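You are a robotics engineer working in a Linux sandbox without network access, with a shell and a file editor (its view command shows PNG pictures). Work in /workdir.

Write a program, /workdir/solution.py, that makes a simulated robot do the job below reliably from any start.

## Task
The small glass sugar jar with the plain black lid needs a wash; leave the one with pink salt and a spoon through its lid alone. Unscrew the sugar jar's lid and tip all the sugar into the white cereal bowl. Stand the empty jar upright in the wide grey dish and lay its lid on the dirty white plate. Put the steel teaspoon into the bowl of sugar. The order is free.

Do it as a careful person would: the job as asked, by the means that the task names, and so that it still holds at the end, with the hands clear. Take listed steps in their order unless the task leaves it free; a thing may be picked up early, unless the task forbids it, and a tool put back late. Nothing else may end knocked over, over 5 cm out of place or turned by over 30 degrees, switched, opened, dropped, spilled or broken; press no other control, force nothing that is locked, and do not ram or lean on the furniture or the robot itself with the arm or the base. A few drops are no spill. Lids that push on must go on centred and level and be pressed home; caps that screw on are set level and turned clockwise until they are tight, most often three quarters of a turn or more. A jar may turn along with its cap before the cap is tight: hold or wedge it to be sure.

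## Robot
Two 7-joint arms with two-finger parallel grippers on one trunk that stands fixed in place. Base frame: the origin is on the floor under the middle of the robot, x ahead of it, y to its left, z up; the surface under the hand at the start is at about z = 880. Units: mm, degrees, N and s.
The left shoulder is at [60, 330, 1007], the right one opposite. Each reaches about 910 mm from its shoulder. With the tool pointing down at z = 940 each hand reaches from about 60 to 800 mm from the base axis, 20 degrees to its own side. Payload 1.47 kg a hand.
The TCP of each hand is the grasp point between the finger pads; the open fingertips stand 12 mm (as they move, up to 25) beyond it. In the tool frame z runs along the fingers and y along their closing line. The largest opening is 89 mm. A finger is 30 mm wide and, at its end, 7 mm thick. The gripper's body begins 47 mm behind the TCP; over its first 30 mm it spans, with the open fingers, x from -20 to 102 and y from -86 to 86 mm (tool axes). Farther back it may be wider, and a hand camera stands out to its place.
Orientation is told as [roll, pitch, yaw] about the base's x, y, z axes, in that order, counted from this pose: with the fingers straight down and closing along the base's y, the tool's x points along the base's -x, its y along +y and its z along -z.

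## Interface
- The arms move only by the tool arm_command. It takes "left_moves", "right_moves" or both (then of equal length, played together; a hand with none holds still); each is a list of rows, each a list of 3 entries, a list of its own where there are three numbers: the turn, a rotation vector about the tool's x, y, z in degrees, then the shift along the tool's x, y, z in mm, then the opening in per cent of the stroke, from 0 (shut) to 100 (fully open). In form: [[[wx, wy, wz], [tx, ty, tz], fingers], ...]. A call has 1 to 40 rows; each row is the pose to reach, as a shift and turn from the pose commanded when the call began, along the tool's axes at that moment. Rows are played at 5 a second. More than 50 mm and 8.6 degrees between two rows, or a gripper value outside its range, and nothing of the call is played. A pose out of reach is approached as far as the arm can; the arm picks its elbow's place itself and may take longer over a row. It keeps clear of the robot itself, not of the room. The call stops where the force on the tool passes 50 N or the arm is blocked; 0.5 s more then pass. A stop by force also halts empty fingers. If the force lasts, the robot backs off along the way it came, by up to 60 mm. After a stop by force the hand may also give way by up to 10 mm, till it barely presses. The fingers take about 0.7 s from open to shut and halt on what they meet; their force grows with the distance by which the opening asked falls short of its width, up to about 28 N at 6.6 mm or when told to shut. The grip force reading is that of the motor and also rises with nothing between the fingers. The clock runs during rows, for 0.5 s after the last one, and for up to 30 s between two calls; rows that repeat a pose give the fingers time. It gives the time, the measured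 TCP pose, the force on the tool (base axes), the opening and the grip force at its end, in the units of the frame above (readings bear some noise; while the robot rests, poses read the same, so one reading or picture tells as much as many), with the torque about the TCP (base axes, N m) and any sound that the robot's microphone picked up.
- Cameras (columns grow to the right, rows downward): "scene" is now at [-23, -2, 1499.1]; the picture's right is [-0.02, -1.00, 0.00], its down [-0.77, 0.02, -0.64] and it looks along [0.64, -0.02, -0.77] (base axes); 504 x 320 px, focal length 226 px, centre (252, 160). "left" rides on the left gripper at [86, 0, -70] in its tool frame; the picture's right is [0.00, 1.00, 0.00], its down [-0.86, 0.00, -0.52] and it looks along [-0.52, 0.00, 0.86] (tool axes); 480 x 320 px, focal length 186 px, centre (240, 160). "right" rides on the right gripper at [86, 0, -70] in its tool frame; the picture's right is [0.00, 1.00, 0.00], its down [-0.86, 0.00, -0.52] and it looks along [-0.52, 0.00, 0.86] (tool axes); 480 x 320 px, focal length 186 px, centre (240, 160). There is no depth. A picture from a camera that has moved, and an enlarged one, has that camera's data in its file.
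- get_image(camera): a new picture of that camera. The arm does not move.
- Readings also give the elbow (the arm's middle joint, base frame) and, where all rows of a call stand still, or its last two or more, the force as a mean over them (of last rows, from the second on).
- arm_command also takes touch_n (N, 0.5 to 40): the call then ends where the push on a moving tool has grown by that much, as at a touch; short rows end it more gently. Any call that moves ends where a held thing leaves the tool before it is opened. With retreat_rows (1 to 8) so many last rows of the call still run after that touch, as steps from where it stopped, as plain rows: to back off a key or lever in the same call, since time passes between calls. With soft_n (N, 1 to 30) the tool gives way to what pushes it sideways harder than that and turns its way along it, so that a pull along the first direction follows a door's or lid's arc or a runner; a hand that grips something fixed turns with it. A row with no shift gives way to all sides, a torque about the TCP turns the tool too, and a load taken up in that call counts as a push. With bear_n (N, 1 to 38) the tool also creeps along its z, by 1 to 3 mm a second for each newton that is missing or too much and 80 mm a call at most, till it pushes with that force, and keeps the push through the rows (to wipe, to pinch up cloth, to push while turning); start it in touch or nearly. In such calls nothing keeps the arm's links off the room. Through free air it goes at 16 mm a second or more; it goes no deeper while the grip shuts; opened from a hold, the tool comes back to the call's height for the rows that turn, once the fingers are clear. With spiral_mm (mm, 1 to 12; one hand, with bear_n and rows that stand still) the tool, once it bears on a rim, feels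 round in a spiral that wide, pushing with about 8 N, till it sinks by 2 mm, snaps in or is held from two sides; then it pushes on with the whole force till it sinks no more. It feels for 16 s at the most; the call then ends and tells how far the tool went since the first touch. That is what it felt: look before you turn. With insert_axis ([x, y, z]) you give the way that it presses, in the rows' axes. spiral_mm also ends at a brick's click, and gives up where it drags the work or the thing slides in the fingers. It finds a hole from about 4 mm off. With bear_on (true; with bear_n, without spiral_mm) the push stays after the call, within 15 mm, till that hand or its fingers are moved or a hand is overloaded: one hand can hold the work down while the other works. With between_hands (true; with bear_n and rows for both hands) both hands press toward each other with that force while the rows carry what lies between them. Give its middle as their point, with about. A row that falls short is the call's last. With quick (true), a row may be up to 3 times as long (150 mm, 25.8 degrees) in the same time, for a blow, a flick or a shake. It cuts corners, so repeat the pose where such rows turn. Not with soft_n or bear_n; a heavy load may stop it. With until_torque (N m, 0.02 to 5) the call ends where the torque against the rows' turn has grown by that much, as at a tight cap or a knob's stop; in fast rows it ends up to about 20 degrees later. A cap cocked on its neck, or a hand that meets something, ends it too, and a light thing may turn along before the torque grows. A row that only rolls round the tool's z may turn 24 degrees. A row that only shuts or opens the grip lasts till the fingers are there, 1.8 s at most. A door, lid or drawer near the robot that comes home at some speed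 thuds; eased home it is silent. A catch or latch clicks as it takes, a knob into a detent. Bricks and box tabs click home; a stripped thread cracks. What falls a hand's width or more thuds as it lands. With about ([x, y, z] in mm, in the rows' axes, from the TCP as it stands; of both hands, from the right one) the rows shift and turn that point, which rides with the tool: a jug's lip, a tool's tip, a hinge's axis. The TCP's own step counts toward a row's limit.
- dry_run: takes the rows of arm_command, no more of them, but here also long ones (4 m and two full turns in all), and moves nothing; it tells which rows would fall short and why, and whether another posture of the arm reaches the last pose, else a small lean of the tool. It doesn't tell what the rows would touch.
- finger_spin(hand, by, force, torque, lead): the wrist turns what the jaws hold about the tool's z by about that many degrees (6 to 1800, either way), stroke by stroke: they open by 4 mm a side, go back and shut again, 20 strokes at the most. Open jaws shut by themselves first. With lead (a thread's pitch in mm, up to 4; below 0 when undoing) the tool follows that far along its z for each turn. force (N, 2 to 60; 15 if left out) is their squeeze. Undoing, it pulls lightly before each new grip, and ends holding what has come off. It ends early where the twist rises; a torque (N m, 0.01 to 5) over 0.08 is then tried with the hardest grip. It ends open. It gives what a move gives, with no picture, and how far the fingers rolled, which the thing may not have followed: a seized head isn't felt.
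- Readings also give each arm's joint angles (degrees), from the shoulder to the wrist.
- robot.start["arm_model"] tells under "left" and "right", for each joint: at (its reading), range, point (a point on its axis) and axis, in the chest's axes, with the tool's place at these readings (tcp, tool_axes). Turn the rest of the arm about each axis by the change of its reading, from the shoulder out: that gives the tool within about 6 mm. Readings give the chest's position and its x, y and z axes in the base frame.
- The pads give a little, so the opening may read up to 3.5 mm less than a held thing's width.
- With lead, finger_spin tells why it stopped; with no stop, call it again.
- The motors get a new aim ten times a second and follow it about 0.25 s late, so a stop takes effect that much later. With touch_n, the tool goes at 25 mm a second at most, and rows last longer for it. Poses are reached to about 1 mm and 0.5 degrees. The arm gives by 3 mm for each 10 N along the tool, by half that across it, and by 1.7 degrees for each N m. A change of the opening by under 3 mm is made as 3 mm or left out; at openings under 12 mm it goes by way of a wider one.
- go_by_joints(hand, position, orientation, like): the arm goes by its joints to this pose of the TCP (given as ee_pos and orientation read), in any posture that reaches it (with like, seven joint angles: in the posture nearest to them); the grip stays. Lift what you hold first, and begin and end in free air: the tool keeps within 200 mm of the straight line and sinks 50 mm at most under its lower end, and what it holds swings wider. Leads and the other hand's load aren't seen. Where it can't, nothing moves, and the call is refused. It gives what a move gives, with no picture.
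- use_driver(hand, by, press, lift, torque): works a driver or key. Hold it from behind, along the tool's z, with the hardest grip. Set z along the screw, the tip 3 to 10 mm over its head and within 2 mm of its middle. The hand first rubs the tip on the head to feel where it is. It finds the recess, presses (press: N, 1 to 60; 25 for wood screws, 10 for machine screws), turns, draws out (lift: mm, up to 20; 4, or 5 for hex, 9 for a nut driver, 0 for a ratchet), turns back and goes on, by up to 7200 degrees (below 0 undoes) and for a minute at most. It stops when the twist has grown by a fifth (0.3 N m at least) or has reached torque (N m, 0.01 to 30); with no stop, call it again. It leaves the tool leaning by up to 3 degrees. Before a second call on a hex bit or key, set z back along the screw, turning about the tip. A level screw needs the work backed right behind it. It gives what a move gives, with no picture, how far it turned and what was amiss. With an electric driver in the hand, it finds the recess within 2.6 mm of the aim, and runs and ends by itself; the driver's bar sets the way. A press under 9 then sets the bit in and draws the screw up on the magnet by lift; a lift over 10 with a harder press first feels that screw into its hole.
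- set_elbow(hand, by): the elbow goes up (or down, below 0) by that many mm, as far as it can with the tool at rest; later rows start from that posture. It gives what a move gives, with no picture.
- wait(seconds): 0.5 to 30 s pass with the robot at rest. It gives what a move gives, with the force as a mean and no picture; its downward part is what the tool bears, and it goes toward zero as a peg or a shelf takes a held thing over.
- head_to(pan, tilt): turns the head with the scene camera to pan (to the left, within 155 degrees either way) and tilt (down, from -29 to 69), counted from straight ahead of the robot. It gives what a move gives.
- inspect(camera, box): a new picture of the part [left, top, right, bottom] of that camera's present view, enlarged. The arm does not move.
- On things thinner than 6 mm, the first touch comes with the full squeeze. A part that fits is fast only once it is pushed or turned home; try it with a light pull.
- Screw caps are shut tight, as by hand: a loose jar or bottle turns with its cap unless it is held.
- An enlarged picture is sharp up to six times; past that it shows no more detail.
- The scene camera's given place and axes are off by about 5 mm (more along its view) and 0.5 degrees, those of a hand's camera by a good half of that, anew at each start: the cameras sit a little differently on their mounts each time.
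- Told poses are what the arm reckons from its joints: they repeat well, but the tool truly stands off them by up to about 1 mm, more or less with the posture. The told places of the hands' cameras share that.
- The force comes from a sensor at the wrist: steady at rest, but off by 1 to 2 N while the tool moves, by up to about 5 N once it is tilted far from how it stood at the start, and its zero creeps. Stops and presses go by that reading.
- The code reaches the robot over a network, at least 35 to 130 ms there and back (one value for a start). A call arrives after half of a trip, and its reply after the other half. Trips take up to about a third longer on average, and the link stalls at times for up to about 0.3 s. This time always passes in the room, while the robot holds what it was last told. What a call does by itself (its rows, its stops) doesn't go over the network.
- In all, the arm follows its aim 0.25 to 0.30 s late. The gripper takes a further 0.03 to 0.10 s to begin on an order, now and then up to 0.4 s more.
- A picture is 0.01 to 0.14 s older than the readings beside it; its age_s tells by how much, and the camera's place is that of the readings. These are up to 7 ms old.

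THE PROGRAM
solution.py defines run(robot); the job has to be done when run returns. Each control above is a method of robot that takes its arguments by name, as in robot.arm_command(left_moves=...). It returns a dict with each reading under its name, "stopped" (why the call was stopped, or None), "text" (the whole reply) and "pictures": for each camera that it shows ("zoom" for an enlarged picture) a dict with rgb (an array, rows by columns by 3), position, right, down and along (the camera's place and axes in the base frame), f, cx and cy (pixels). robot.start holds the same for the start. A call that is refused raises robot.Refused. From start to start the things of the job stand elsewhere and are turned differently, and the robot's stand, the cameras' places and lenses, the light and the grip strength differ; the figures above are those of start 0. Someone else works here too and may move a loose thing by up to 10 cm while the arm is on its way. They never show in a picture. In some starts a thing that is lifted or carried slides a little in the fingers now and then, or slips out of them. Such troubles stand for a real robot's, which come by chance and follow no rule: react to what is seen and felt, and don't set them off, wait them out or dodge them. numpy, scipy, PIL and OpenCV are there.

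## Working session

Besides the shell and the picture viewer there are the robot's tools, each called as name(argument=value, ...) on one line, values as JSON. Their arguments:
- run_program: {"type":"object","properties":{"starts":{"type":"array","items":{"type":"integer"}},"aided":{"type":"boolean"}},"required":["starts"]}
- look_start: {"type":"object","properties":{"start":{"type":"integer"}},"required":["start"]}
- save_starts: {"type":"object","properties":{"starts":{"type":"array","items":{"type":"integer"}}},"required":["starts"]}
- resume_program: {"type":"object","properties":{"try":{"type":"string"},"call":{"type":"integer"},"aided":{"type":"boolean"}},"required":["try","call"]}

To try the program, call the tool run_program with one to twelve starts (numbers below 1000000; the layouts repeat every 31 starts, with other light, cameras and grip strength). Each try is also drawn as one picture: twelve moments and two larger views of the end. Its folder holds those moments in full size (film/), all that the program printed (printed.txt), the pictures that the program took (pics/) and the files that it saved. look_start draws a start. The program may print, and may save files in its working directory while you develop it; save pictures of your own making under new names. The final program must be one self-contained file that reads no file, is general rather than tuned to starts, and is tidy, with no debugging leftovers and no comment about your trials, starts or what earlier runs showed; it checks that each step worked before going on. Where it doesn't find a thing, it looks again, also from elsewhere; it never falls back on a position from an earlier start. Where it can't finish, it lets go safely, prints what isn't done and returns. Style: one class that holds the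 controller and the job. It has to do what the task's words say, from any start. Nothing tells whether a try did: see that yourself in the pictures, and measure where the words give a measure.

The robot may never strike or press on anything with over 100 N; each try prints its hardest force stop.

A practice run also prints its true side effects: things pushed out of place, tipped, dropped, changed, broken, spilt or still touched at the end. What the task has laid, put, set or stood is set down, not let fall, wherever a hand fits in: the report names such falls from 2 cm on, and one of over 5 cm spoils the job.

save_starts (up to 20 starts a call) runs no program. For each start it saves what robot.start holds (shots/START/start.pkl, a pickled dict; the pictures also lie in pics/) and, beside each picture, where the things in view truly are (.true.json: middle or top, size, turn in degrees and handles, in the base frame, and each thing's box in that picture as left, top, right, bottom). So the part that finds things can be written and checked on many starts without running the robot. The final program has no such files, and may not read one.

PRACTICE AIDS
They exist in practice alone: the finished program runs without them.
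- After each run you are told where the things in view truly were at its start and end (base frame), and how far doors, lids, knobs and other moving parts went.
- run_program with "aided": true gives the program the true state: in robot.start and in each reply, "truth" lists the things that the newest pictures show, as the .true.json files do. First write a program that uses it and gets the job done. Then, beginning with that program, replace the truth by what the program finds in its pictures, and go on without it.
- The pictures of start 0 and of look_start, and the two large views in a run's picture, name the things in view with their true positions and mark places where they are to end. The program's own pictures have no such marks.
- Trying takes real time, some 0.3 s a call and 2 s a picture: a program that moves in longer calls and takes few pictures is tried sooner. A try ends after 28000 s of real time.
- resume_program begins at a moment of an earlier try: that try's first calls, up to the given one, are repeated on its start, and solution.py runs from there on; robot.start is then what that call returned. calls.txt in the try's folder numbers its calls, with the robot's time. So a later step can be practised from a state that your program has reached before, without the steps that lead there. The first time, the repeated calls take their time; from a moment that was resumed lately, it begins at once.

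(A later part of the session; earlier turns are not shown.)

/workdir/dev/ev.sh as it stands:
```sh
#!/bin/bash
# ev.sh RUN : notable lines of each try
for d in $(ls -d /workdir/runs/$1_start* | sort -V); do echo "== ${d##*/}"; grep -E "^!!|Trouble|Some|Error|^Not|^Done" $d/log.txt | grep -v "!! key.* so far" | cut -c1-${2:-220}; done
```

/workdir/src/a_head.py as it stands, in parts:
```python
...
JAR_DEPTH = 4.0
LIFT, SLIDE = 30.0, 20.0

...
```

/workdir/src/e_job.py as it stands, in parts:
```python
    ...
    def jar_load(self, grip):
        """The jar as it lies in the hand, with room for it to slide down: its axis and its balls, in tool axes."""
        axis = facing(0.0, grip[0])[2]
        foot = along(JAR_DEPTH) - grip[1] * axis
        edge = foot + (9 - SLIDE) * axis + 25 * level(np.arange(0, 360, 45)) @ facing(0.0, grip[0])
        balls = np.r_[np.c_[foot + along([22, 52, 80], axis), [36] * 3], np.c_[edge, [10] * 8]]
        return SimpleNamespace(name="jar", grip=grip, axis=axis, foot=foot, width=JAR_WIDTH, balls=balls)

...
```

```bash
cd /workdir && sed -i 's/LIFT, SLIDE = 30.0, 20.0/LIFT, SLIDE = 30.0, 16.0/' src/a_head.py && sed -i 's/along(\[22, 52, 80\], axis)/along([25, 52, 80], axis)/' src/e_job.py && python dev/build.py log && cd /tmp && (timeout 560 python /workdir/dev/fake.py 0 3 8 20 > /tmp/fa.txt 2>&1 & timeout 560 python /workdir/dev/fake.py 1 25 27 30 > /tmp/fb.txt 2>&1; wait; sort -n /tmp/fa.txt /tmp/fb.txt | cut -c1-200; grep -h "use bowl\|use dish" /tmp/fake{0,3,8,20,1,25,27,30}.txt)
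```

```text
0 cpu 27 t 170  jar/r:3 None/l:3 plate/l:1 jar/r:2 bowl/r:7 dish/r:1 spoon/r:3 bowl/r:1
1 cpu 34 t 191  jar/r:2 None/r:1 jar/r:1 None/l:3 plate/l:0 jar/r:1 bowl/r:5 dish/r:3 spoon/r:3 bowl/r:0
3 cpu 33 t 180  jar/l:2 None/l:1 jar/r:6 None/l:4 plate/l:1 jar/r:1 bowl/r:5 dish/r:1 spoon/r:3 bowl/r:0
8 cpu 33 t 176  jar/r:2 None/r:1 jar/r:7 None/l:5 plate/l:1 jar/r:1 bowl/r:4 dish/r:2 spoon/r:3 bowl/r:1
20 cpu 33 t 172  jar/l:2 None/l:1 jar/r:6 None/l:4 plate/l:1 jar/r:1 bowl/r:5 dish/r:1 spoon/r:2 bowl/r:2
25 cpu 28 t 172  jar/r:3 None/l:10 plate/l:2 jar/r:2 bowl/r:5 dish/r:2 spoon/r:3 bowl/r:2
27 cpu 25 t 165  jar/r:4 None/l:3 plate/l:1 jar/l:1 bowl/l:4 dish/l:1 spoon/l:2 bowl/l:1
30 cpu 34 t 193  jar/l:2 None/l:2 jar/r:8 None/l:5 plate/l:1 jar/r:1 bowl/r:14 dish/r:7 spoon/r:2 bowl/r:1
      use bowl/r:7 [-7.2, -0.2, -3.9, 12.6, 20.1, 63.0, -119.4] [8, -11, 65, 131, -75, 62, 72]
      use dish/r:1 [-82.4, 60.4, 0.0, 6.0] [0, 0, 41, 137, -53, 98, 146]
      use bowl/r:1 [-41.1, 38.4, 22.3, 6.8] [32, 19, 13, 100, 34, 73, 70]
      use bowl/r:5 [83.7, 0.7, -3.7, 0.6, 18.1, 57.8, 70.3] [-6, -16, 48, 138, 112, 49, -72]
      use dish/r:1 [-6.9, 58.9, 0.0, 2.6] [-47, -8, 16, 146, 137, 37, -149]
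      use bowl/r:0 [-25.7, 37.9, 7.1, -5.9] [7, 35, 45, 87, 12, 78, -109]
      use bowl/r:4 [89.4, 0.9, -1.1, -5.5, 14.4, 57.5, -15.8] [-19, -2, 58, 128, 101, 49, -73]
      use dish/r:2 [62.0, 59.5, 0.0, -1.0] [-69, 9, 21, 128, 61, 88, -139]
      use bowl/r:1 [-89.8, 39.9, 0.0, 9.7] [43, 14, 0, 112, 52, 36, 95]
      use bowl/r:5 [137.0, 0.2, -2.9, 13.7, 17.1, 53.7, 38.3] [-16, 14, 46, 113, 55, 93, -76]
      use dish/r:1 [62.8, 60.1, 0.5, 4.3] [-66, -13, 7, 152, 56, 97, -146]
      use bowl/r:2 [179.4, 39.1, 52.5, -12.4] [10, -2, 53, 129, -48, 44, -84]
      use bowl/r:5 [45.9, -0.0, -1.6, -19.3, 15.4, 54.7, -63.6] [-60, 23, 126, 140, -125, 40, 71]
      use dish/r:3 [-99.7, 41.7, 13.6, 40.5] [-82, 9, 110, 140, -54, 105, 152]
      use bowl/r:0 [-61.6, 38.3, 3.4, -1.7] [20, 11, 37, 116, 41, 44, -91]
      use bowl/r:5 [-3.9, -0.5, -1.9, 17.7, 16.8, 49.4, -88.2] [-32, 32, 93, 126, -115, 73, 65]
      use dish/r:2 [-65.6, 58.7, 0.0, -3.6] [-57, 36, 105, 145, -81, 118, 149]
      use bowl/r:2 [-114.3, 37.9, 50.5, -53.9] [15, 18, 26, 112, 26, 20, -50]
      use bowl/l:4 [-36.3, -0.4, 0.7, -7.9, 14.4, 50.7, -36.2] [-85, -21, -12, 145, 44, 111, -88]
      use dish/l:1 [-37.9, 50.8, 0.0, 12.1] [-10, 64, 63, 65, 84, -10, -137]
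      use bowl/l:1 [38.1, 35.9, 0.0, -7.0] [-31, -12, -13, 132, -6, 95, -4]
      use bowl/r:14 [122.1, 0.5, -4.3, 7.0, 18.3, 55.0, -52.6] [94, -19, -60, 136, 62, 70, -71]
      use dish/r:7 [73.2, 63.6, 18.0, 160.0] [91, 9, -149, 145, 49, 104, -151]
      use bowl/r:1 [40.3, 35.8, 1.5, -1.7] [31, 27, 29, 87, -1, 102, 21]
```

run_program(starts=[62,63,64,65,66,67,68,69,70,71,72,73])

```text
start 62: the program ran to its end; ended at 236 s after 170 calls; force stops 0; side effects: none; picture: runs/018_start62/film.png
truly, at the start (base frame, mm): sugar jar middle [351.0, -84.0, 932.0], turned 153.0 degrees; cereal bowl middle [371.0, 103.0, 914.0], turned -64.0 degrees; pasta bowl middle [388.0, -315.0, 902.0], turned -170.0 degrees; sugar jar lid middle [351.0, -84.0, 981.0], turned 153.0 degrees; lunch plate middle [601.0, 284.0, 890.0], turned -6.0 degrees; teaspoon middle [697.0, -52.0, 887.0], turned 115.0 degrees; lid middle [580.0, 438.0, 996.0], turned -60.0 degrees
truly, at the end (base frame, mm): sugar jar middle [385.0, -315.0, 939.0], turned 132.0 degrees; cereal bowl middle [371.0, 103.0, 914.0], turned -64.0 degrees; pasta bowl middle [388.0, -315.0, 902.0], turned -170.0 degrees; sugar jar lid middle [597.0, 282.0, 896.0], turned -100.0 degrees; lunch plate middle [601.0, 284.0, 890.0], turned -6.0 degrees; teaspoon middle [391.0, 81.0, 929.0], turned 141.0 degrees; lid middle [580.0, 438.0, 996.0], turned -60.0 degrees; steel pot clip middle [755.0, -588.0, 1259.0], turned -90.0 degrees; frother plunger middle [755.0, -614.0, 1232.0], turned -90.0 degrees
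truly, parts that move: cutlery drawer slides from 0 (shut) to 420 (open) mm: 0 at the start, 0 to 0 on the way, 0 at the end; tea drawer slides from 0 (shut) to 420 (open) mm: 0 at the start, 0 to 0 on the way, 0 at the end; kettle switch turns from 0 (shut) to 14 (open) degrees: 0 at the start, 0 to 0 on the way, 0 at the end; kettle lid turns from 0 (shut) to 82 (open) degrees: -0 at the start, -0 to -0 on the way, -0 at the end; toaster lever slides from 0 (shut) to 76 (open) mm: -0 at the start, -0 to -0 on the way, -0 at the end; toaster browning dial turns from 0 (shut) to 250 (open) degrees: 100 at the start, 100 to 100 on the way, 100 at the end; utensil drawer slides from 0 (shut) to 420 (open) mm: 0 at the start, 0 to 0 on the way, 0 at the end; spray bottle trigger turns from 0 (shut) to 20 (open) degrees: -0 at the start, -0 to -0 on the way, -0 at the end

start 63: the program ran to its end; ended at 289 s after 204 calls; force stops 0; side effects: none; picture: runs/018_start63/film.png
truly, at the start (base frame, mm): sugar jar middle [607.0, -54.0, 932.0], turned 29.0 degrees; cereal bowl middle [316.0, 156.0, 914.0], turned -94.0 degrees; pasta bowl middle [351.0, -406.0, 902.0], turned 83.0 degrees; sugar jar lid middle [607.0, -54.0, 981.0], turned 29.0 degrees; lunch plate middle [593.0, 208.0, 890.0], turned 119.0 degrees; teaspoon middle [604.0, -167.0, 887.0], turned 175.0 degrees
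truly, at the end (base frame, mm): sugar jar middle [355.0, -407.0, 939.0], turned -70.0 degrees; cereal bowl middle [316.0, 156.0, 914.0], turned -94.0 degrees; pasta bowl middle [351.0, -406.0, 902.0], turned 83.0 degrees; sugar jar lid middle [596.0, 208.0, 896.0], turned -32.0 degrees; lunch plate middle [593.0, 208.0, 890.0], turned 119.0 degrees; teaspoon middle [302.0, 177.0, 926.0], turned -55.0 degrees; lid middle [530.0, 438.0, 996.0], turned -60.0 degrees; steel pot clip middle [705.0, -588.0, 1259.0], turned -90.0 degrees; frother plunger middle [705.0, -614.0, 1232.0], turned -90.0 degrees; cutlery caddy middle [717.0, -618.0, 1212.0], turned -90.0 degrees; juice box middle [530.0, 438.0, 939.0], turned -60.0 degrees
truly, parts that move: kettle lid turns from 0 (shut) to 82 (open) degrees: -0 at the start, -0 to -0 on the way, -0 at the end; kettle switch turns from 0 (shut) to 14 (open) degrees: 0 at the start, 0 to 0 on the way, 0 at the end; toaster lever slides from 0 (shut) to 76 (open) mm: -0 at the start, -0 to -0 on the way, -0 at the end; toaster browning dial turns from 0 (shut) to 250 (open) degrees: 100 at the start, 100 to 100 on the way, 100 at the end; spray bottle trigger turns from 0 (shut) to 20 (open) degrees: -0 at the start, -0 to -0 on the way, -0 at the end; tea drawer slides from 0 (shut) to 420 (open) mm: 0 at the start, 0 to 0 on the way, 0 at the end; cutlery drawer slides from 0 (shut) to 420 (open) mm: 0 at the start, 0 to 0 on the way, 0 at the end; utensil drawer slides from 0 (shut) to 420 (open) mm: 0 at the start, 0 to 0 on the way, 0 at the end

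start 64: the program ran to its end; ended at 264 s after 201 calls; force stops 0; side effects: none; picture: runs/018_start64/film.png
truly, at the start (base frame, mm): sugar jar middle [677.0, 38.0, 932.0], turned -101.0 degrees; cereal bowl middle [424.0, 248.0, 914.0], turned 63.0 degrees; pasta bowl middle [383.0, -297.0, 902.0], turned -80.0 degrees; sugar jar lid middle [677.0, 38.0, 981.0], turned -101.0 degrees; lunch plate middle [655.0, 300.0, 890.0], turned -90.0 degrees; teaspoon middle [661.0, -109.0, 887.0], turned -6.0 degrees; lid middle [580.0, 438.0, 996.0], turned -60.0 degrees
truly, at the end (base frame, mm): sugar jar middle [382.0, -308.0, 939.0], turned -92.0 degrees; cereal bowl middle [424.0, 248.0, 914.0], turned 63.0 degrees; pasta bowl middle [383.0, -297.0, 902.0], turned -80.0 degrees; sugar jar lid middle [653.0, 296.0, 896.0], turned 115.0 degrees; lunch plate middle [655.0, 300.0, 890.0], turned -90.0 degrees; teaspoon middle [428.0, 273.0, 926.0], turned -93.0 degrees; lid middle [580.0, 438.0, 996.0], turned -60.0 degrees; steel pot clip middle [755.0, -588.0, 1259.0], turned -90.0 degrees; frother plunger middle [755.0, -614.0, 1232.0], turned -90.0 degrees
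truly, parts that move: toaster lever slides from 0 (shut) to 76 (open) mm: -0 at the start, -0 to -0 on the way, -0 at the end; toaster browning dial turns from 0 (shut) to 250 (open) degrees: 100 at the start, 100 to 100 on the way, 100 at the end; kettle lid turns from 0 (shut) to 82 (open) degrees: -0 at the start, -0 to -0 on the way, -0 at the end; kettle switch turns from 0 (shut) to 14 (open) degrees: 0 at the start, 0 to 0 on the way, 0 at the end; tea drawer slides from 0 (shut) to 420 (open) mm: 0 at the start, 0 to 0 on the way, 0 at the end; cutlery drawer slides from 0 (shut) to 420 (open) mm: 0 at the start, 0 to 0 on the way, 0 at the end; utensil drawer slides from 0 (shut) to 420 (open) mm: 0 at the start, 0 to 0 on the way, 0 at the end; spray bottle trigger turns from 0 (shut) to 20 (open) degrees: -0 at the start, -0 to -0 on the way, -0 at the end

start 65: the program ran to its end; ended at 265 s after 193 calls; force stops 0; side effects: none; picture: runs/018_start65/film.png
truly, at the start (base frame, mm): sugar jar middle [631.0, -77.0, 932.0], turned -141.0 degrees; cereal bowl middle [408.0, 107.0, 914.0], turned -17.0 degrees; pasta bowl middle [527.0, -548.0, 902.0], turned -5.0 degrees; sugar jar lid middle [631.0, -77.0, 981.0], turned -141.0 degrees; lunch plate middle [660.0, 165.0, 890.0], turned -62.0 degrees; teaspoon middle [653.0, -180.0, 887.0], turned -178.0 degrees
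truly, at the end (base frame, mm): sugar jar middle [524.0, -546.0, 939.0], turned -165.0 degrees; cereal bowl middle [408.0, 107.0, 914.0], turned -17.0 degrees; pasta bowl middle [527.0, -548.0, 902.0], turned -5.0 degrees; sugar jar lid middle [660.0, 167.0, 896.0], turned 36.0 degrees; lunch plate middle [660.0, 165.0, 890.0], turned -62.0 degrees; teaspoon middle [382.0, 121.0, 928.0], turned -31.0 degrees; lid middle [630.0, 388.0, 996.0], turned -60.0 degrees
truly, parts that move: toaster browning dial turns from 0 (shut) to 250 (open) degrees: 100 at the start, 100 to 100 on the way, 100 at the end; kettle lid turns from 0 (shut) to 82 (open) degrees: -0 at the start, -0 to -0 on the way, -0 at the end; toaster lever slides from 0 (shut) to 76 (open) mm: -0 at the start, -0 to -0 on the way, -0 at the end; kettle switch turns from 0 (shut) to 14 (open) degrees: 0 at the start, 0 to 0 on the way, 0 at the end; tea drawer slides from 0 (shut) to 420 (open) mm: 0 at the start, 0 to 0 on the way, 0 at the end; cutlery drawer slides from 0 (shut) to 420 (open) mm: 0 at the start, 0 to 0 on the way, 0 at the end; utensil drawer slides from 0 (shut) to 420 (open) mm: 0 at the start, 0 to 0 on the way, 0 at the end; spray bottle trigger turns from 0 (shut) to 20 (open) degrees: -0 at the start, -0 to -0 on the way, -0 at the end

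start 66: the program ran to its end; ended at 265 s after 187 calls; force stops 0; side effects: none; picture: runs/018_start66/film.png
truly, at the start (base frame, mm): sugar jar middle [294.0, -153.0, 932.0], turned -144.0 degrees; cereal bowl middle [476.0, -91.0, 914.0], turned 161.0 degrees; pasta bowl middle [341.0, -376.0, 902.0], turned -102.0 degrees; sugar jar lid middle [294.0, -153.0, 981.0], turned -144.0 degrees; lunch plate middle [547.0, 165.0, 890.0], turned -19.0 degrees; teaspoon middle [623.0, -137.0, 887.0], turned -106.0 degrees; lid middle [530.0, 338.0, 996.0], turned -60.0 degrees; juice box middle [530.0, 338.0, 939.0], turned -60.0 degrees
truly, at the end (base frame, mm): sugar jar middle [341.0, -374.0, 939.0], turned 166.0 degrees; cereal bowl middle [476.0, -91.0, 914.0], turned 161.0 degrees; pasta bowl middle [341.0, -376.0, 902.0], turned -102.0 degrees; sugar jar lid middle [547.0, 168.0, 896.0], turned -169.0 degrees; lunch plate middle [547.0, 165.0, 890.0], turned -19.0 degrees; teaspoon middle [471.0, -115.0, 927.0], turned 72.0 degrees; lid middle [530.0, 338.0, 996.0], turned -60.0 degrees; juice box middle [530.0, 338.0, 939.0], turned -60.0 degrees; frother plunger middle [705.0, -714.0, 1232.0], turned -90.0 degrees
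truly, parts that move: toaster browning dial turns from 0 (shut) to 250 (open) degrees: 100 at the start, 100 to 100 on the way, 100 at the end; toaster lever slides from 0 (shut) to 76 (open) mm: -0 at the start, -0 to -0 on the way, -0 at the end; kitchen scale tare button slides from 0 (shut) to 2 (open) mm: -0 at the start, -0 to -0 on the way, -0 at the end; tea drawer slides from 0 (shut) to 420 (open) mm: 0 at the start, 0 to 0 on the way, 0 at the end; kettle switch turns from 0 (shut) to 14 (open) degrees: 0 at the start, 0 to 0 on the way, 0 at the end; kettle lid turns from 0 (shut) to 82 (open) degrees: -0 at the start, -0 to -0 on the way, -0 at the end; cutlery drawer slides from 0 (shut) to 420 (open) mm: 0 at the start, 0 to 0 on the way, 0 at the end; spray bottle trigger turns from 0 (shut) to 20 (open) degrees: -0 at the start, -0 to -0 on the way, -0 at the end

start 67: the program ran to its end; ended at 247 s after 187 calls; force stops 0; side effects: cereal bowl was pushed out of place; picture: runs/018_start67/film.png
truly, at the start (base frame, mm): sugar jar middle [468.0, -6.0, 932.0], turned -95.0 degrees; cereal bowl middle [628.0, 11.0, 914.0], turned 7.0 degrees; pasta bowl middle [451.0, -431.0, 902.0], turned -11.0 degrees; sugar jar lid middle [468.0, -6.0, 981.0], turned -95.0 degrees; lunch plate middle [705.0, 250.0, 890.0], turned -90.0 degrees; teaspoon middle [700.0, -147.0, 887.0], turned 29.0 degrees
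truly, at the end (base frame, mm): sugar jar middle [448.0, -434.0, 939.0], turned -156.0 degrees; cereal bowl middle [667.0, 102.0, 914.0], turned 8.0 degrees; pasta bowl middle [451.0, -431.0, 902.0], turned -11.0 degrees; sugar jar lid middle [705.0, 250.0, 896.0], turned -83.0 degrees; lunch plate middle [705.0, 250.0, 890.0], turned -90.0 degrees; teaspoon middle [694.0, 100.0, 927.0], turned -179.0 degrees; lid middle [630.0, 388.0, 996.0], turned -60.0 degrees
truly, parts that move: cutlery drawer slides from 0 (shut) to 420 (open) mm: 0 at the start, 0 to 0 on the way, 0 at the end; tea drawer slides from 0 (shut) to 420 (open) mm: 0 at the start, 0 to 0 on the way, 0 at the end; kettle switch turns from 0 (shut) to 14 (open) degrees: 0 at the start, 0 to 0 on the way, 0 at the end; toaster browning dial turns from 0 (shut) to 250 (open) degrees: 100 at the start, 100 to 100 on the way, 100 at the end; kettle lid turns from 0 (shut) to 82 (open) degrees: -0 at the start, -0 to -0 on the way, -0 at the end; toaster lever slides from 0 (shut) to 76 (open) mm: -0 at the start, -0 to -0 on the way, -0 at the end; utensil drawer slides from 0 (shut) to 420 (open) mm: 0 at the start, 0 to 0 on the way, 0 at the end; spray bottle trigger turns from 0 (shut) to 20 (open) degrees: -0 at the start, -0 to -0 on the way, -0 at the end

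start 68: the program ran to its end; ended at 253 s after 176 calls; force stops 0; side effects: none; picture: runs/018_start68/film.png
truly, at the start (base frame, mm): sugar jar middle [335.0, -144.0, 932.0], turned -77.0 degrees; cereal bowl middle [380.0, 55.0, 914.0], turned 27.0 degrees; pasta bowl middle [378.0, -343.0, 902.0], turned -91.0 degrees; sugar jar lid middle [335.0, -144.0, 981.0], turned -77.0 degrees; lunch plate middle [598.0, 232.0, 890.0], turned 0.0 degrees; teaspoon middle [554.0, -58.0, 887.0], turned -84.0 degrees
truly, at the end (base frame, mm): sugar jar middle [379.0, -350.0, 939.0], turned -96.0 degrees; cereal bowl middle [380.0, 55.0, 914.0], turned 27.0 degrees; pasta bowl middle [378.0, -343.0, 902.0], turned -91.0 degrees; sugar jar lid middle [597.0, 233.0, 896.0], turned -162.0 degrees; lunch plate middle [598.0, 232.0, 890.0], turned 0.0 degrees; teaspoon middle [354.0, 49.0, 927.0], turned -3.0 degrees; lid middle [580.0, 438.0, 996.0], turned -60.0 degrees; steel pot clip middle [755.0, -588.0, 1259.0], turned -90.0 degrees; frother plunger middle [755.0, -614.0, 1232.0], turned -90.0 degrees
truly, parts that move: cutlery drawer slides from 0 (shut) to 420 (open) mm: 0 at the start, 0 to 0 on the way, 0 at the end; tea drawer slides from 0 (shut) to 420 (open) mm: 0 at the start, 0 to 0 on the way, 0 at the end; toaster browning dial turns from 0 (shut) to 250 (open) degrees: 100 at the start, 100 to 100 on the way, 100 at the end; kettle switch turns from 0 (shut) to 14 (open) degrees: 0 at the start, 0 to 0 on the way, 0 at the end; kettle lid turns from 0 (shut) to 82 (open) degrees: -0 at the start, -0 to -0 on the way, -0 at the end; toaster lever slides from 0 (shut) to 76 (open) mm: -0 at the start, -0 to -0 on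 the way, -0 at the end; utensil drawer slides from 0 (shut) to 420 (open) mm: 0 at the start, 0 to 0 on the way, 0 at the end

start 69: the program ran to its end; ended at 230 s after 168 calls; force stops 0; side effects: none; picture: runs/018_start69/film.png
truly, at the start (base frame, mm): sugar jar middle [551.0, 94.0, 932.0], turned 50.0 degrees; cereal bowl middle [458.0, 313.0, 914.0], turned 42.0 degrees; pasta bowl middle [470.0, -270.0, 902.0], turned -90.0 degrees; sugar jar lid middle [551.0, 94.0, 981.0], turned 50.0 degrees; lunch plate middle [725.0, 236.0, 890.0], turned 0.0 degrees; teaspoon middle [717.0, -32.0, 887.0], turned 157.0 degrees
truly, at the end (base frame, mm): sugar jar middle [471.0, -269.0, 939.0], turned 28.0 degrees; cereal bowl middle [458.0, 313.0, 914.0], turned 42.0 degrees; pasta bowl middle [470.0, -270.0, 902.0], turned -90.0 degrees; sugar jar lid middle [721.0, 236.0, 896.0], turned -160.0 degrees; lunch plate middle [725.0, 236.0, 890.0], turned 0.0 degrees; teaspoon middle [479.0, 326.0, 927.0], turned -145.0 degrees; lid middle [630.0, 488.0, 996.0], turned -60.0 degrees
truly, parts that move: cutlery drawer slides from 0 (shut) to 420 (open) mm: 0 at the start, 0 to 0 on the way, 0 at the end; tea drawer slides from 0 (shut) to 420 (open) mm: 0 at the start, 0 to 0 on the way, 0 at the end; kettle switch turns from 0 (shut) to 14 (open) degrees: 0 at the start, 0 to 0 on the way, 0 at the end; kettle lid turns from 0 (shut) to 82 (open) degrees: -0 at the start, -0 to -0 on the way, -0 at the end; toaster browning dial turns from 0 (shut) to 250 (open) degrees: 100 at the start, 100 to 100 on the way, 100 at the end; utensil drawer slides from 0 (shut) to 420 (open) mm: 0 at the start, 0 to 0 on the way, 0 at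 the end; spray bottle trigger turns from 0 (shut) to 20 (open) degrees: -0 at the start, -0 to -0 on the way, -0 at the end; toaster lever slides from 0 (shut) to 76 (open) mm: -0 at the start, -0 to -0 on the way, -0 at the end

start 70: the program ran to its end; ended at 311 s after 249 calls; force stops 0; side effects: cereal bowl was pushed out of place; picture: runs/018_start70/film.png
truly, at the start (base frame, mm): sugar jar middle [620.0, -96.0, 932.0], turned 9.0 degrees; cereal bowl middle [459.0, 116.0, 914.0], turned -106.0 degrees; pasta bowl middle [464.0, -447.0, 902.0], turned 88.0 degrees; sugar jar lid middle [620.0, -96.0, 981.0], turned 9.0 degrees; lunch plate middle [722.0, 260.0, 890.0], turned 98.0 degrees; teaspoon middle [680.0, -172.0, 887.0], turned 2.0 degrees
truly, at the end (base frame, mm): sugar jar middle [464.0, -447.0, 939.0], turned -76.0 degrees; cereal bowl middle [598.0, 173.0, 914.0], turned -115.0 degrees; pasta bowl middle [464.0, -447.0, 902.0], turned 89.0 degrees; sugar jar lid middle [719.0, 260.0, 896.0], turned 134.0 degrees; lunch plate middle [722.0, 260.0, 890.0], turned 98.0 degrees; teaspoon middle [587.0, 80.0, 887.0], turned -48.0 degrees; lid middle [630.0, 438.0, 996.0], turned -60.0 degrees
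truly, parts that move: spray bottle trigger turns from 0 (shut) to 20 (open) degrees: -0 at the start, -0 to -0 on the way, -0 at the end; tea drawer slides from 0 (shut) to 420 (open) mm: 0 at the start, 0 to 0 on the way, 0 at the end; kettle switch turns from 0 (shut) to 14 (open) degrees: 0 at the start, 0 to 0 on the way, 0 at the end; cutlery drawer slides from 0 (shut) to 420 (open) mm: 0 at the start, 0 to 0 on the way, 0 at the end; kettle lid turns from 0 (shut) to 82 (open) degrees: -0 at the start, -0 to -0 on the way, -0 at the end; toaster browning dial turns from 0 (shut) to 250 (open) degrees: 100 at the start, 100 to 100 on the way, 100 at the end; utensil drawer slides from 0 (shut) to 420 (open) mm: 0 at the start, 0 to 0 on the way, 0 at the end

start 71: the program ran to its end; ended at 265 s after 193 calls; force stops 0; side effects: none; picture: runs/018_start71/film.png
truly, at the start (base frame, mm): sugar jar middle [482.0, -200.0, 932.0], turned 88.0 degrees; cereal bowl middle [577.0, 52.0, 914.0], turned -89.0 degrees; pasta bowl middle [498.0, -588.0, 902.0], turned 145.0 degrees; sugar jar lid middle [482.0, -200.0, 981.0], turned 88.0 degrees; lunch plate middle [705.0, 250.0, 890.0], turned -90.0 degrees; teaspoon middle [745.0, -77.0, 887.0], turned -126.0 degrees
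truly, at the end (base frame, mm): sugar jar middle [498.0, -578.0, 939.0], turned -4.0 degrees; cereal bowl middle [577.0, 52.0, 914.0], turned -89.0 degrees; pasta bowl middle [498.0, -588.0, 902.0], turned 145.0 degrees; sugar jar lid middle [707.0, 253.0, 896.0], turned 131.0 degrees; lunch plate middle [705.0, 250.0, 890.0], turned -90.0 degrees; teaspoon middle [568.0, 78.0, 927.0], turned -65.0 degrees; lid middle [630.0, 388.0, 996.0], turned -60.0 degrees
truly, parts that move: cutlery drawer slides from 0 (shut) to 420 (open) mm: 0 at the start, 0 to 0 on the way, 0 at the end; tea drawer slides from 0 (shut) to 420 (open) mm: 0 at the start, 0 to 0 on the way, 0 at the end; toaster browning dial turns from 0 (shut) to 250 (open) degrees: 100 at the start, 100 to 100 on the way, 100 at the end; kettle switch turns from 0 (shut) to 14 (open) degrees: 0 at the start, 0 to 0 on the way, 0 at the end; kettle lid turns from 0 (shut) to 82 (open) degrees: -0 at the start, -0 to -0 on the way, -0 at the end; toaster lever slides from 0 (shut) to 76 (open) mm: -0 at the start, -0 to -0 on the way, -0 at the end; utensil drawer slides from 0 (shut) to 420 (open) mm: 0 at the start, 0 to 0 on the way, 0 at the end; spray bottle trigger turns from 0 (shut) to 20 (open) degrees: -0 at the start, -0 to -0 on the way, -0 at the end

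start 72: the program ran to its end; ended at 241 s after 173 calls; force stops 0; side effects: none; picture: runs/018_start72/film.png
truly, at the start (base frame, mm): sugar jar middle [528.0, 34.0, 932.0], turned 84.0 degrees; cereal bowl middle [465.0, 253.0, 914.0], turned -170.0 degrees; pasta bowl middle [441.0, -250.0, 902.0], turned 86.0 degrees; sugar jar lid middle [528.0, 34.0, 981.0], turned 84.0 degrees; lunch plate middle [697.0, 277.0, 890.0], turned -86.0 degrees; teaspoon middle [656.0, -24.0, 887.0], turned -58.0 degrees
truly, at the end (base frame, mm): sugar jar middle [441.0, -252.0, 939.0], turned 63.0 degrees; cereal bowl middle [465.0, 253.0, 914.0], turned -170.0 degrees; pasta bowl middle [441.0, -250.0, 902.0], turned 86.0 degrees; sugar jar lid middle [700.0, 276.0, 896.0], turned -173.0 degrees; lunch plate middle [697.0, 277.0, 890.0], turned -86.0 degrees; teaspoon middle [440.0, 252.0, 927.0], turned 3.0 degrees; lid middle [630.0, 438.0, 996.0], turned -60.0 degrees
truly, parts that move: cutlery drawer slides from 0 (shut) to 420 (open) mm: 0 at the start, 0 to 0 on the way, 0 at the end; tea drawer slides from 0 (shut) to 420 (open) mm: 0 at the start, 0 to 0 on the way, 0 at the end; kettle switch turns from 0 (shut) to 14 (open) degrees: 0 at the start, 0 to 0 on the way, 0 at the end; kettle lid turns from 0 (shut) to 82 (open) degrees: -0 at the start, -0 to -0 on the way, -0 at the end; toaster browning dial turns from 0 (shut) to 250 (open) degrees: 100 at the start, 100 to 100 on the way, 100 at the end; toaster lever slides from 0 (shut) to 76 (open) mm: -0 at the start, -0 to -0 on the way, -0 at the end; toaster cancel button slides from 0 (shut) to 2 (open) mm: -0 at the start, -0 to -0 on the way, -0 at the end;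 utensil drawer slides from 0 (shut) to 420 (open) mm: 0 at the start, 0 to 0 on the way, 0 at the end

start 73: the program ran to its end; ended at 274 s after 208 calls; force stops 0; side effects: none; picture: runs/018_start73/film.png
truly, at the start (base frame, mm): sugar jar middle [362.0, -35.0, 932.0], turned 79.0 degrees; cereal bowl middle [384.0, 145.0, 914.0], turned -107.0 degrees; pasta bowl middle [479.0, -575.0, 902.0], turned 175.0 degrees; sugar jar lid middle [362.0, -35.0, 981.0], turned 79.0 degrees; lunch plate middle [625.0, 172.0, 890.0], turned -179.0 degrees; teaspoon middle [677.0, -82.0, 887.0], turned 63.0 degrees
truly, at the end (base frame, mm): sugar jar middle [482.0, -571.0, 939.0], turned 40.0 degrees; cereal bowl middle [384.0, 145.0, 914.0], turned -107.0 degrees; pasta bowl middle [479.0, -575.0, 902.0], turned 175.0 degrees; sugar jar lid middle [624.0, 175.0, 896.0], turned 31.0 degrees; lunch plate middle [625.0, 172.0, 890.0], turned -179.0 degrees; teaspoon middle [360.0, 153.0, 926.0], turned -13.0 degrees; lid middle [580.0, 338.0, 996.0], turned -60.0 degrees
truly, parts that move: toaster browning dial turns from 0 (shut) to 250 (open) degrees: 100 at the start, 100 to 100 on the way, 100 at the end; cutlery drawer slides from 0 (shut) to 420 (open) mm: 0 at the start, 0 to 0 on the way, 0 at the end; tea drawer slides from 0 (shut) to 420 (open) mm: 0 at the start, 0 to 0 on the way, 0 at the end; kettle switch turns from 0 (shut) to 14 (open) degrees: 0 at the start, 0 to 0 on the way, 0 at the end; kettle lid turns from 0 (shut) to 82 (open) degrees: -0 at the start, -0 to -0 on the way, -0 at the end; utensil drawer slides from 0 (shut) to 420 (open) mm: 0 at the start, 0 to 0 on the way, 0 at the end; spray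 bottle trigger turns from 0 (shut) to 20 (open) degrees: -0 at the start, -0 to -0 on the way, -0 at the end
```

```bash
cd /workdir && bash dev/ev.sh 018 160; echo; grep -n "" runs/018_start67/log.txt | grep -v "route\|plan " | sed -n '/lay_lid.*\(left\|right\)/,$p' | cut -c1-170 | head -70
```

```text
== 018_start62
!! handle 0.83 controls ['0.07', '0.09'] pic 50
Done 236.0
== 018_start63
!! handle 0.80 controls ['0.26', '0.13'] pic 57
Done 288.5
== 018_start64
!! handle 0.82 controls ['0.11', '0.30'] pic 57
Done 263.2
== 018_start65
!! handle 0.87 controls ['0.34', '0.23'] pic 57
Done 264.0
== 018_start66
!! handle 0.79 controls ['0.15', '0.16'] pic 50
Done 264.2
== 018_start67
!! stopped 137.2 stopped in row 2 (right hand): the held thing left the tool; the commanded pose is now the measured one
Trouble: the right hand fell short: stopped in row 2 (right hand): the held thing left the tool; the commanded pose is now the measured one.
!! handle 0.79 controls ['0.24', '0.10'] pic 54
Done 247.0
== 018_start68
!! handle 0.89 controls ['0.09', '0.17'] pic 50
Done 252.2
== 018_start69
!! handle 0.86 controls ['0.28', '0.14'] pic 50
Done 229.5
== 018_start70
!! stopped 232.1 stopped in row 10 (right hand): the held thing left the tool; the commanded pose is now the measured one
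Trouble: the spoon slipped out of the right hand.
!! key 234.3 right hand out of reach, approached as far as the arm can row 3 (row 3: the arm is stretched; short by 17.0 mm and 0.0 degrees)
Trouble: the right hand missed the spoon.
Trouble: the right hand has no safe way to the spoon.
Trouble: the right hand has no safe way to the spoon.
Trouble: the right hand has no safe way to the spoon.
Trouble: the right hand has no safe way to the spoon.
Not done: the spoon is not in the bowl.
Done 310.9
== 018_start71
!! handle 0.81 controls ['0.15', '0.21'] pic 57
Done 265.1
== 018_start72
!! handle 0.81 controls ['0.07', '0.34'] pic 50
Done 239.9
== 018_start73
Trouble: the right hand missed the spoon.
!! handle 0.83 controls ['0.20', '0.33'] pic 59
Done 273.9

62:    107.5 lay_lid left [677.1, 253.5, 1004.7] F [0.4, -0.3, -0.8] T [0.03, 0.05, -0.01] w 88.8 0.0 
63:      find 10 lid unscrew/lay_lid [709.4, 246.1, 886.0]  score 1.06 shown 1.00 off 4.6 0.0s
65:    117.9 release right [461.2, -8.5, 937.1] F [0.0, 0.0, -0.1] T [0.0, -0.02, 0.02] w 88.8 0.2 
66:    119.9 unscrew right [404.5, 1.2, 1046.8] F [0.0, -0.4, 0.3] T [0.01, 0.04, 0.06] w 88.8 0.0 
73:    127.0 release right [404.2, 1.7, 1046.6] F [0.0, -0.2, 0.5] T [0.02, 0.07, 0.03] w 88.8 0.1 
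76:    129.2 approach right [402.3, 3.2, 1067.5] F [0.1, 0.2, 0.1] T [-0.01, 0.02, -0.04] w 88.8 0.0 
77:      find 11 jar hold_jar/approach [463.7, -12.3, 880.0]  score 0.79 shown 1.70 off 4.8 0.1s
78:      use jar/r:1 [-10.5, 61.7] [6, 8, 55, 135, -96, 70, 136]
79:    130.7 close_in right [421.9, -1.6, 1030.2] F [-0.3, 0.0, 0.2] T [-0.01, 0.03, 0.03] w 88.8 0.1 
80:      find 12 jar hold_jar/close_in [464.5, -13.5, 880.0]  score 0.58 shown 1.00 off 1.4 0.0s
81:    132.0 close_in right [440.8, -6.1, 994.3] F [-0.1, 0.2, 0.5] T [-0.01, 0.07, -0.03] w 88.8 0.1 
82:      find 13 jar hold_jar/close_in [464.4, -12.8, 880.0]  score 0.60 shown 1.00 off 0.8 0.0s
83:    133.3 close_in right [460.0, -10.9, 957.1] F [-0.4, -0.2, 0.4] T [0.01, 0.03, 0.04] w 88.8 0.1 
84:      find 14 jar hold_jar/close_in [463.8, -11.3, 880.0]  score 0.56 shown 1.00 off 1.1 0.0s
85:    134.2 hold_jar right [459.8, -11.2, 957.1] F [-0.4, 0.0, 0.4] T [0.01, 0.04, 0.03] w 88.8 0.2 
86:    135.9 grip right [460.2, -11.2, 957.8] F [-0.1, -0.7, 3.0] T [-0.02, 0.09, 0.03] w 65.5 27.6 
87:!! stopped 137.2 stopped in row 2 (right hand): the held thing left the tool; the commanded pose is now the measured one
88:Trouble: the right hand fell short: stopped in row 2 (right hand): the held thing left the tool; the commanded pose is now the measured one.
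89:      find 15 bowl survey [629.4, 9.6, 880.0]  score 1.25 shown 2.63 off 3.9 0.1s
90:      find 16 dish survey [445.0, -420.3, 880.0]  score 0.94 shown 0.97 off 10.3 0.1s
91:      find 17 plate survey [703.2, 251.9, 880.0]  score 1.24 shown 2.56 off 4.6 0.1s
92:      find 18 lid survey [702.7, 252.4, 886.0]  score 1.21 shown 3.00 off 9.1 0.0s
95:    146.5 approach right [626.1, 10.6, 1057.2] F [-0.3, 0.2, -0.9] T [0.02, 0.07, 0.0] w 57.6 25.8 
96:      find 19 bowl pour/approach [616.1, 29.4, 880.0]  score 0.80 shown 0.62 off 23.9 0.1s
97:      use bowl/r:8 [-21.1, -0.6, -0.5, -30.0, 13.5, 68.4, -13.8] [0, 32, 60, 102, -100, 91, 68]
98:    150.2 pour right [608.1, -41.8, 1036.5] F [-0.1, 0.0, -1.6] T [0.1, -0.03, 0.01] w 57.6 25.6 
99:      find 20 bowl pour [624.8, 13.6, 880.0]  score 0.96 shown 1.01 off 6.0 0.1s
100:    157.7 pour right [632.6, 1.8, 1073.1] F [-0.1, -0.5, -0.6] T [0.13, 0.1, 0.07] w 57.6 26.5 
101:    159.9 shake right [632.3, 1.3, 1072.9] F [-0.2, -0.4, -1.2] T [0.06, 0.04, 0.05] w 57.6 26.5 
102:    166.3 pour right [621.0, 14.9, 1057.4] F [-0.3, -0.3, -1.1] T [0.04, 0.04, 0.04] w 57.6 25.9 
105:    173.4 approach right [444.3, -426.8, 1058.8] F [-0.2, 0.3, -1.2] T [0.01, 0.0, 0.01] w 57.6 26.5 
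106:      find 21 dish stand_jar/approach [444.9, -419.0, 880.0]  score 0.82 shown 0.75 off 11.7 0.1s
107:      use dish/r:1 [-72.8, 61.4, 1.3, 0.9] [-38, -16, 54, 149, -70, 66, 135]
108:      grains 0.03
109:    175.2 set_down right [445.2, -427.4, 994.1] F [-0.5, -0.7, 1.5] T [-0.12, 0.04, 0.0] w 57.6 26.1 
110:    176.3 set_down right [445.0, -427.2, 994.1] F [0.3, -1.3, 0.6] T [-0.14, 0.01, 0.01] w 57.6 25.9 touch
111:    177.5 release right [444.9, -427.2, 994.2] F [0.0, -0.4, 0.0] T [0.01, 0.0, 0.02] w 88.8 0.1 
112:    179.3 stand_jar right [426.4, -368.2, 1073.5] F [0.0, -0.7, -0.3] T [-0.01, -0.01, 0.03] w 88.8 0.0 
113:      find 22 jar stand_jar [444.5, -433.0, 886.0]  score 0.64 shown 1.00 off 2.8 0.0s
115:      find 23 bowl survey [663.2, 102.8, 880.0]  score 0.66 shown 3.00 off 97.0 0.1s
116:      find 24 dish survey [447.4, -432.7, 880.0]  score 1.19 shown 3.00 off 2.5 0.1s
117:      find 25 plate survey [701.7, 252.9, 880.0]  score 0.92 shown 2.87 off 6.4 0.1s
118:      find 26 jar survey [442.9, -435.3, 886.0]  score 0.84 shown 3.00 off 2.8 0.1s
119:      find 27 lid survey [699.8, 253.4, 886.0]  score 1.11 shown 3.00 off 12.0 0.1s
120:      find 28 spoon survey [696.6, -145.0, 880.0] 27.4 score 0.79 shown 3.00 off 174.0 10.1s
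130:    212.3 approach right [685.1, -151.2, 996.6] F [0.2, -0.1, 0.3] T [0.01, 0.03, 0.01] w 88.8 0.0 
131:      find 29 spoon fetch_spoon/approach [699.3, -148.8, 880.0] 29.3 score 1.01 shown 2.94 off 4.7 1.8s
132:      use spoon/r:3 [0.7, 0.3] [18, 39, -3, 72, 2, 68, -13]
133:    215.6 release right [685.4, -151.5, 996.3] F [-0.1, -0.2, 0.0] T [0.02, -0.01, 0.0] w 29.5 0.0 
134:    216.7 close_in right [686.5, -153.1, 960.2] F [0.1, 0.0, -0.5] T [-0.01, 0.02, -0.01] w 29.5 0.0 
135:      find 30 spoon fetch_spoon/close_in [703.4, -148.8, 880.0] 30.0 score 0.77 shown 0.95 off 4.2 0.6s
136:    218.4 close_in right [688.9, -155.5, 924.2] F [0.5, 0.0, -0.4] T [0.0, 0.09, 0.0] w 29.5 0.0 
137:      find 31 spoon fetch_spoon/close_in [706.0, -146.7, 880.0] 30.0 score 0.71 shown 0.79 off 7.1 0.6s
138:    219.9 fetch_spoon right [688.7, -154.9, 917.9] F [0.4, -0.1, 0.2] T [0.01, 0.08, 0.0] w 29.5 0.1 
139:    221.8 fetch_spoon right [688.2, -154.8, 904.7] F [0.1, -0.2, 0.7] T [0.03, 0.01, 0.0] w 29.5 0.1 touch
140:    222.6 shift right [688.1, -155.1, 905.7] F [0.1, -0.5, 0.2] T [0.08, 0.02, 0.0] w 29.5 0.1 
141:    223.6 grip right [688.2, -155.0, 905.8] F [0.0, -0.3, 0.2] T [0.06, 0.0, 0.01] w 7.6 28.2 
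142:    224.6 fetch_spoon right [688.6, -155.0, 935.9] F [0.5, -0.1, -0.3] T [0.01, 0.11, -0.01] w 7.6 27.8 
144:    231.6 approach right [687.0, 103.2, 1026.7] F [-0.2, -0.1, -0.3] T [0.01, -0.03, 0.0] w 7.6 28.2 
145:      find 32 bowl dip_spoon/approach [667.2, 99.8, 880.0]  score 0.85 shown 1.88 off 5.1 0.1s
146:      use bowl/r:2 [-179.6, 39.7, 55.7, 1.4] [31, 42, 13, 72, -48, 44, -113]
147:    233.4 dip_spoon right [690.9, 99.7, 976.7] F [0.3, -0.2, -0.3] T [0.03, 0.04, 0.01] w 7.6 27.8 
148:    235.1 dip_spoon right [690.7, 100.0, 956.9] F [0.1, -0.2, 1.1] T [0.02, 0.09, 0.02] w 7.6 28.0 
149:    236.3 release right [690.7, 100.0, 956.7] F [0.2, -0.3, 0.2] T [0.04, 0.04, 0.03] w 30.0 0.0 
150:    238.1 dip_spoon right [658.7, 100.1, 1055.0] F [0.0, -0.3, 0.1] T [0.02, 0.02, 0.0] w 30.0 0.1 
151:    239.3 release right [658.7, 100.1, 1055.3] F [0.0, -0.1, -0.2] T [0.01, 0.0, 0.0] w 88.8 0.1 
152:!! handle 0.79 controls ['0.24', '0.10'] pic 54
154:      find 34 bowl survey [663.0, 102.9, 880.0]  score 0.93 shown 3.00 off 5.3 0.1s
155:      find 35 dish survey [447.4, -432.3, 880.0]  score 1.21 shown 3.00 off 0.4 0.1s
156:      find 36 plate survey [701.6, 253.1, 880.0]  score 0.93 shown 2.87 off 6.6 0.1s
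```

```bash
cd /workdir && grep -n "" runs/018_start70/log.txt | grep -v "route\|plan " | sed -n '/lift_jar.*\(left\|right\)/,$p' | grep -n "bowl\|spoon\|pour\|Trouble\|dish" | cut -c1-170 | head -80
```

```text
65:118:      find 20 bowl pour/approach [500.8, 210.3, 880.0]  score 0.54 shown 1.45 off 107.0 0.1s
67:122:      find 21 bowl pour/approach [494.8, 206.8, 880.0]  score 0.76 shown 1.64 off 6.9 0.1s
68:123:      use bowl/r:6 [74.2, 0.3, -3.6, 7.2, 23.7, 48.4, 51.2] [-78, -24, 119, 110, 120, 43, -65]
69:124:    159.3 pour right [450.2, 234.3, 1042.5] F [0.4, -0.5, -1.6] T [-0.02, -0.12, 0.06] w 56.4 22.6 
70:125:      find 22 bowl pour [500.6, 211.5, 880.0]  score 0.92 shown 1.18 off 1.3 0.1s
71:126:    166.8 pour right [500.2, 222.4, 1082.7] F [0.3, -0.5, -1.4] T [-0.04, -0.05, 0.05] w 56.4 22.5 
73:128:    175.6 pour right [499.8, 207.1, 1058.4] F [-0.3, 0.1, 0.2] T [-0.02, -0.01, 0.01] w 56.4 22.6 
75:132:      find 23 dish stand_jar/approach [458.6, -448.0, 880.0]  score 1.12 shown 1.68 off 2.8 0.1s
76:133:      use dish/r:3 [26.4, 63.3, 8.1, 49.9] [-56, -17, 12, 156, 95, 67, -137]
83:141:      find 25 bowl survey [594.3, 168.1, 880.0]  score 0.56 shown 3.00 off 103.3 0.1s
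84:142:      find 26 dish survey [460.6, -447.5, 880.0]  score 1.17 shown 2.93 off 0.9 0.1s
88:146:      find 30 spoon survey [676.2, -172.2, 880.0] 4.6 score 0.68 shown 3.00 off 163.1 9.5s
90:157:      find 31 spoon fetch_spoon/approach [681.0, -169.4, 880.0] 3.7 score 0.74 shown 2.97 off 5.5 1.4s
91:158:      use spoon/r:3 [-0.1, 0.3] [16, 33, -2, 81, 1, 66, 9]
94:161:      find 32 spoon fetch_spoon/close_in [681.3, -169.1, 880.0] 4.6 score 0.60 shown 0.97 off 0.5 0.5s
96:163:      find 33 spoon fetch_spoon/close_in [683.3, -168.7, 880.0] 7.0 score 0.50 shown 0.81 off 2.5 0.5s
97:164:    223.3 fetch_spoon right [669.2, -170.0, 918.2] F [0.3, -0.5, 0.2] T [0.07, 0.04, 0.0] w 29.4 0.1 
98:165:    225.3 fetch_spoon right [669.2, -169.6, 905.0] F [0.1, -0.3, 0.6] T [0.03, 0.06, 0.0] w 29.4 0.0 touch
101:168:    228.2 fetch_spoon right [668.4, -171.2, 936.4] F [0.4, -0.4, -0.1] T [0.06, 0.05, 0.01] w 7.8 28.0 
103:171:Trouble: the spoon slipped out of the right hand.
106:175:      find 34 bowl survey [594.3, 168.5, 880.0]  score 0.95 shown 3.00 off 0.4 0.1s
107:176:      find 35 dish survey [460.1, -447.5, 880.0]  score 1.15 shown 2.73 off 1.3 0.1s
111:180:      find 39 spoon survey [608.2, -6.5, 880.0] -46.6 score 0.75 shown 3.00 off 30.0 1.6s
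113:191:      find 40 spoon fetch_spoon/approach [607.0, -4.4, 880.0] -48.3 score 0.84 shown 2.90 off 2.4 1.4s
114:192:      use spoon/r:3 [1.0, -0.3] [20, 36, 16, 78, -9, 67, -97]
117:195:      find 41 spoon fetch_spoon/close_in [606.3, -3.1, 880.0] -48.0 score 0.67 shown 0.82 off 1.5 0.5s
119:197:      find 42 spoon fetch_spoon/close_in [605.8, -5.3, 880.0] -42.1 score 0.27 shown 0.62 off 1.5 0.6s
120:198:    264.1 fetch_spoon right [599.1, 4.2, 918.2] F [0.3, -0.2, 0.2] T [0.04, 0.05, 0.01] w 30.1 0.1 
121:199:    266.2 fetch_spoon right [599.6, 4.1, 905.4] F [0.1, -0.2, 0.9] T [0.0, 0.06, 0.0] w 30.1 0.1 touch
124:202:Trouble: the right hand missed the spoon.
128:207:      find 43 bowl survey [594.5, 169.5, 880.0]  score 0.95 shown 3.00 off 1.5 0.1s
129:208:      find 44 dish survey [460.2, -447.5, 880.0]  score 1.15 shown 2.74 off 1.3 0.1s
133:212:      find 48 spoon survey [581.6, 75.3, 880.0] -44.1 score 0.39 shown 3.00 off 83.7 1.5s
134:217:      find 49 spoon survey [583.4, 77.5, 880.0] -44.6 score 0.48 shown 5.00 off 85.3 2.8s
135:222:Trouble: the right hand has no safe way to the spoon.
136:223:      find 50 bowl survey [594.7, 169.3, 880.0]  score 0.94 shown 3.00 off 1.3 0.1s
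137:224:      find 51 dish survey [460.5, -447.3, 880.0]  score 1.13 shown 2.73 off 1.1 0.1s
141:228:      find 55 spoon survey [582.3, 75.9, 880.0] -44.3 score 0.57 shown 3.00 off 1.9 1.7s
142:233:Trouble: the right hand has no safe way to the spoon.
143:234:      find 56 bowl survey [594.4, 169.1, 880.0]  score 0.95 shown 3.00 off 1.0 0.1s
144:235:      find 57 dish survey [460.6, -447.1, 880.0]  score 1.13 shown 2.73 off 1.0 0.1s
148:239:      find 61 spoon survey [582.8, 76.1, 880.0] -44.1 score 0.60 shown 3.00 off 1.5 1.7s
149:244:Trouble: the right hand has no safe way to the spoon.
150:245:      find 62 bowl survey [594.3, 169.6, 880.0]  score 0.95 shown 3.00 off 1.6 0.1s
151:246:      find 63 dish survey [460.5, -447.0, 880.0]  score 1.12 shown 2.73 off 1.2 0.1s
155:250:      find 67 spoon survey [582.4, 76.0, 880.0] -44.5 score 0.61 shown 3.00 off 1.8 1.4s
156:255:Trouble: the right hand has no safe way to the spoon.
157:256:Not done: the spoon is not in the bowl.
```

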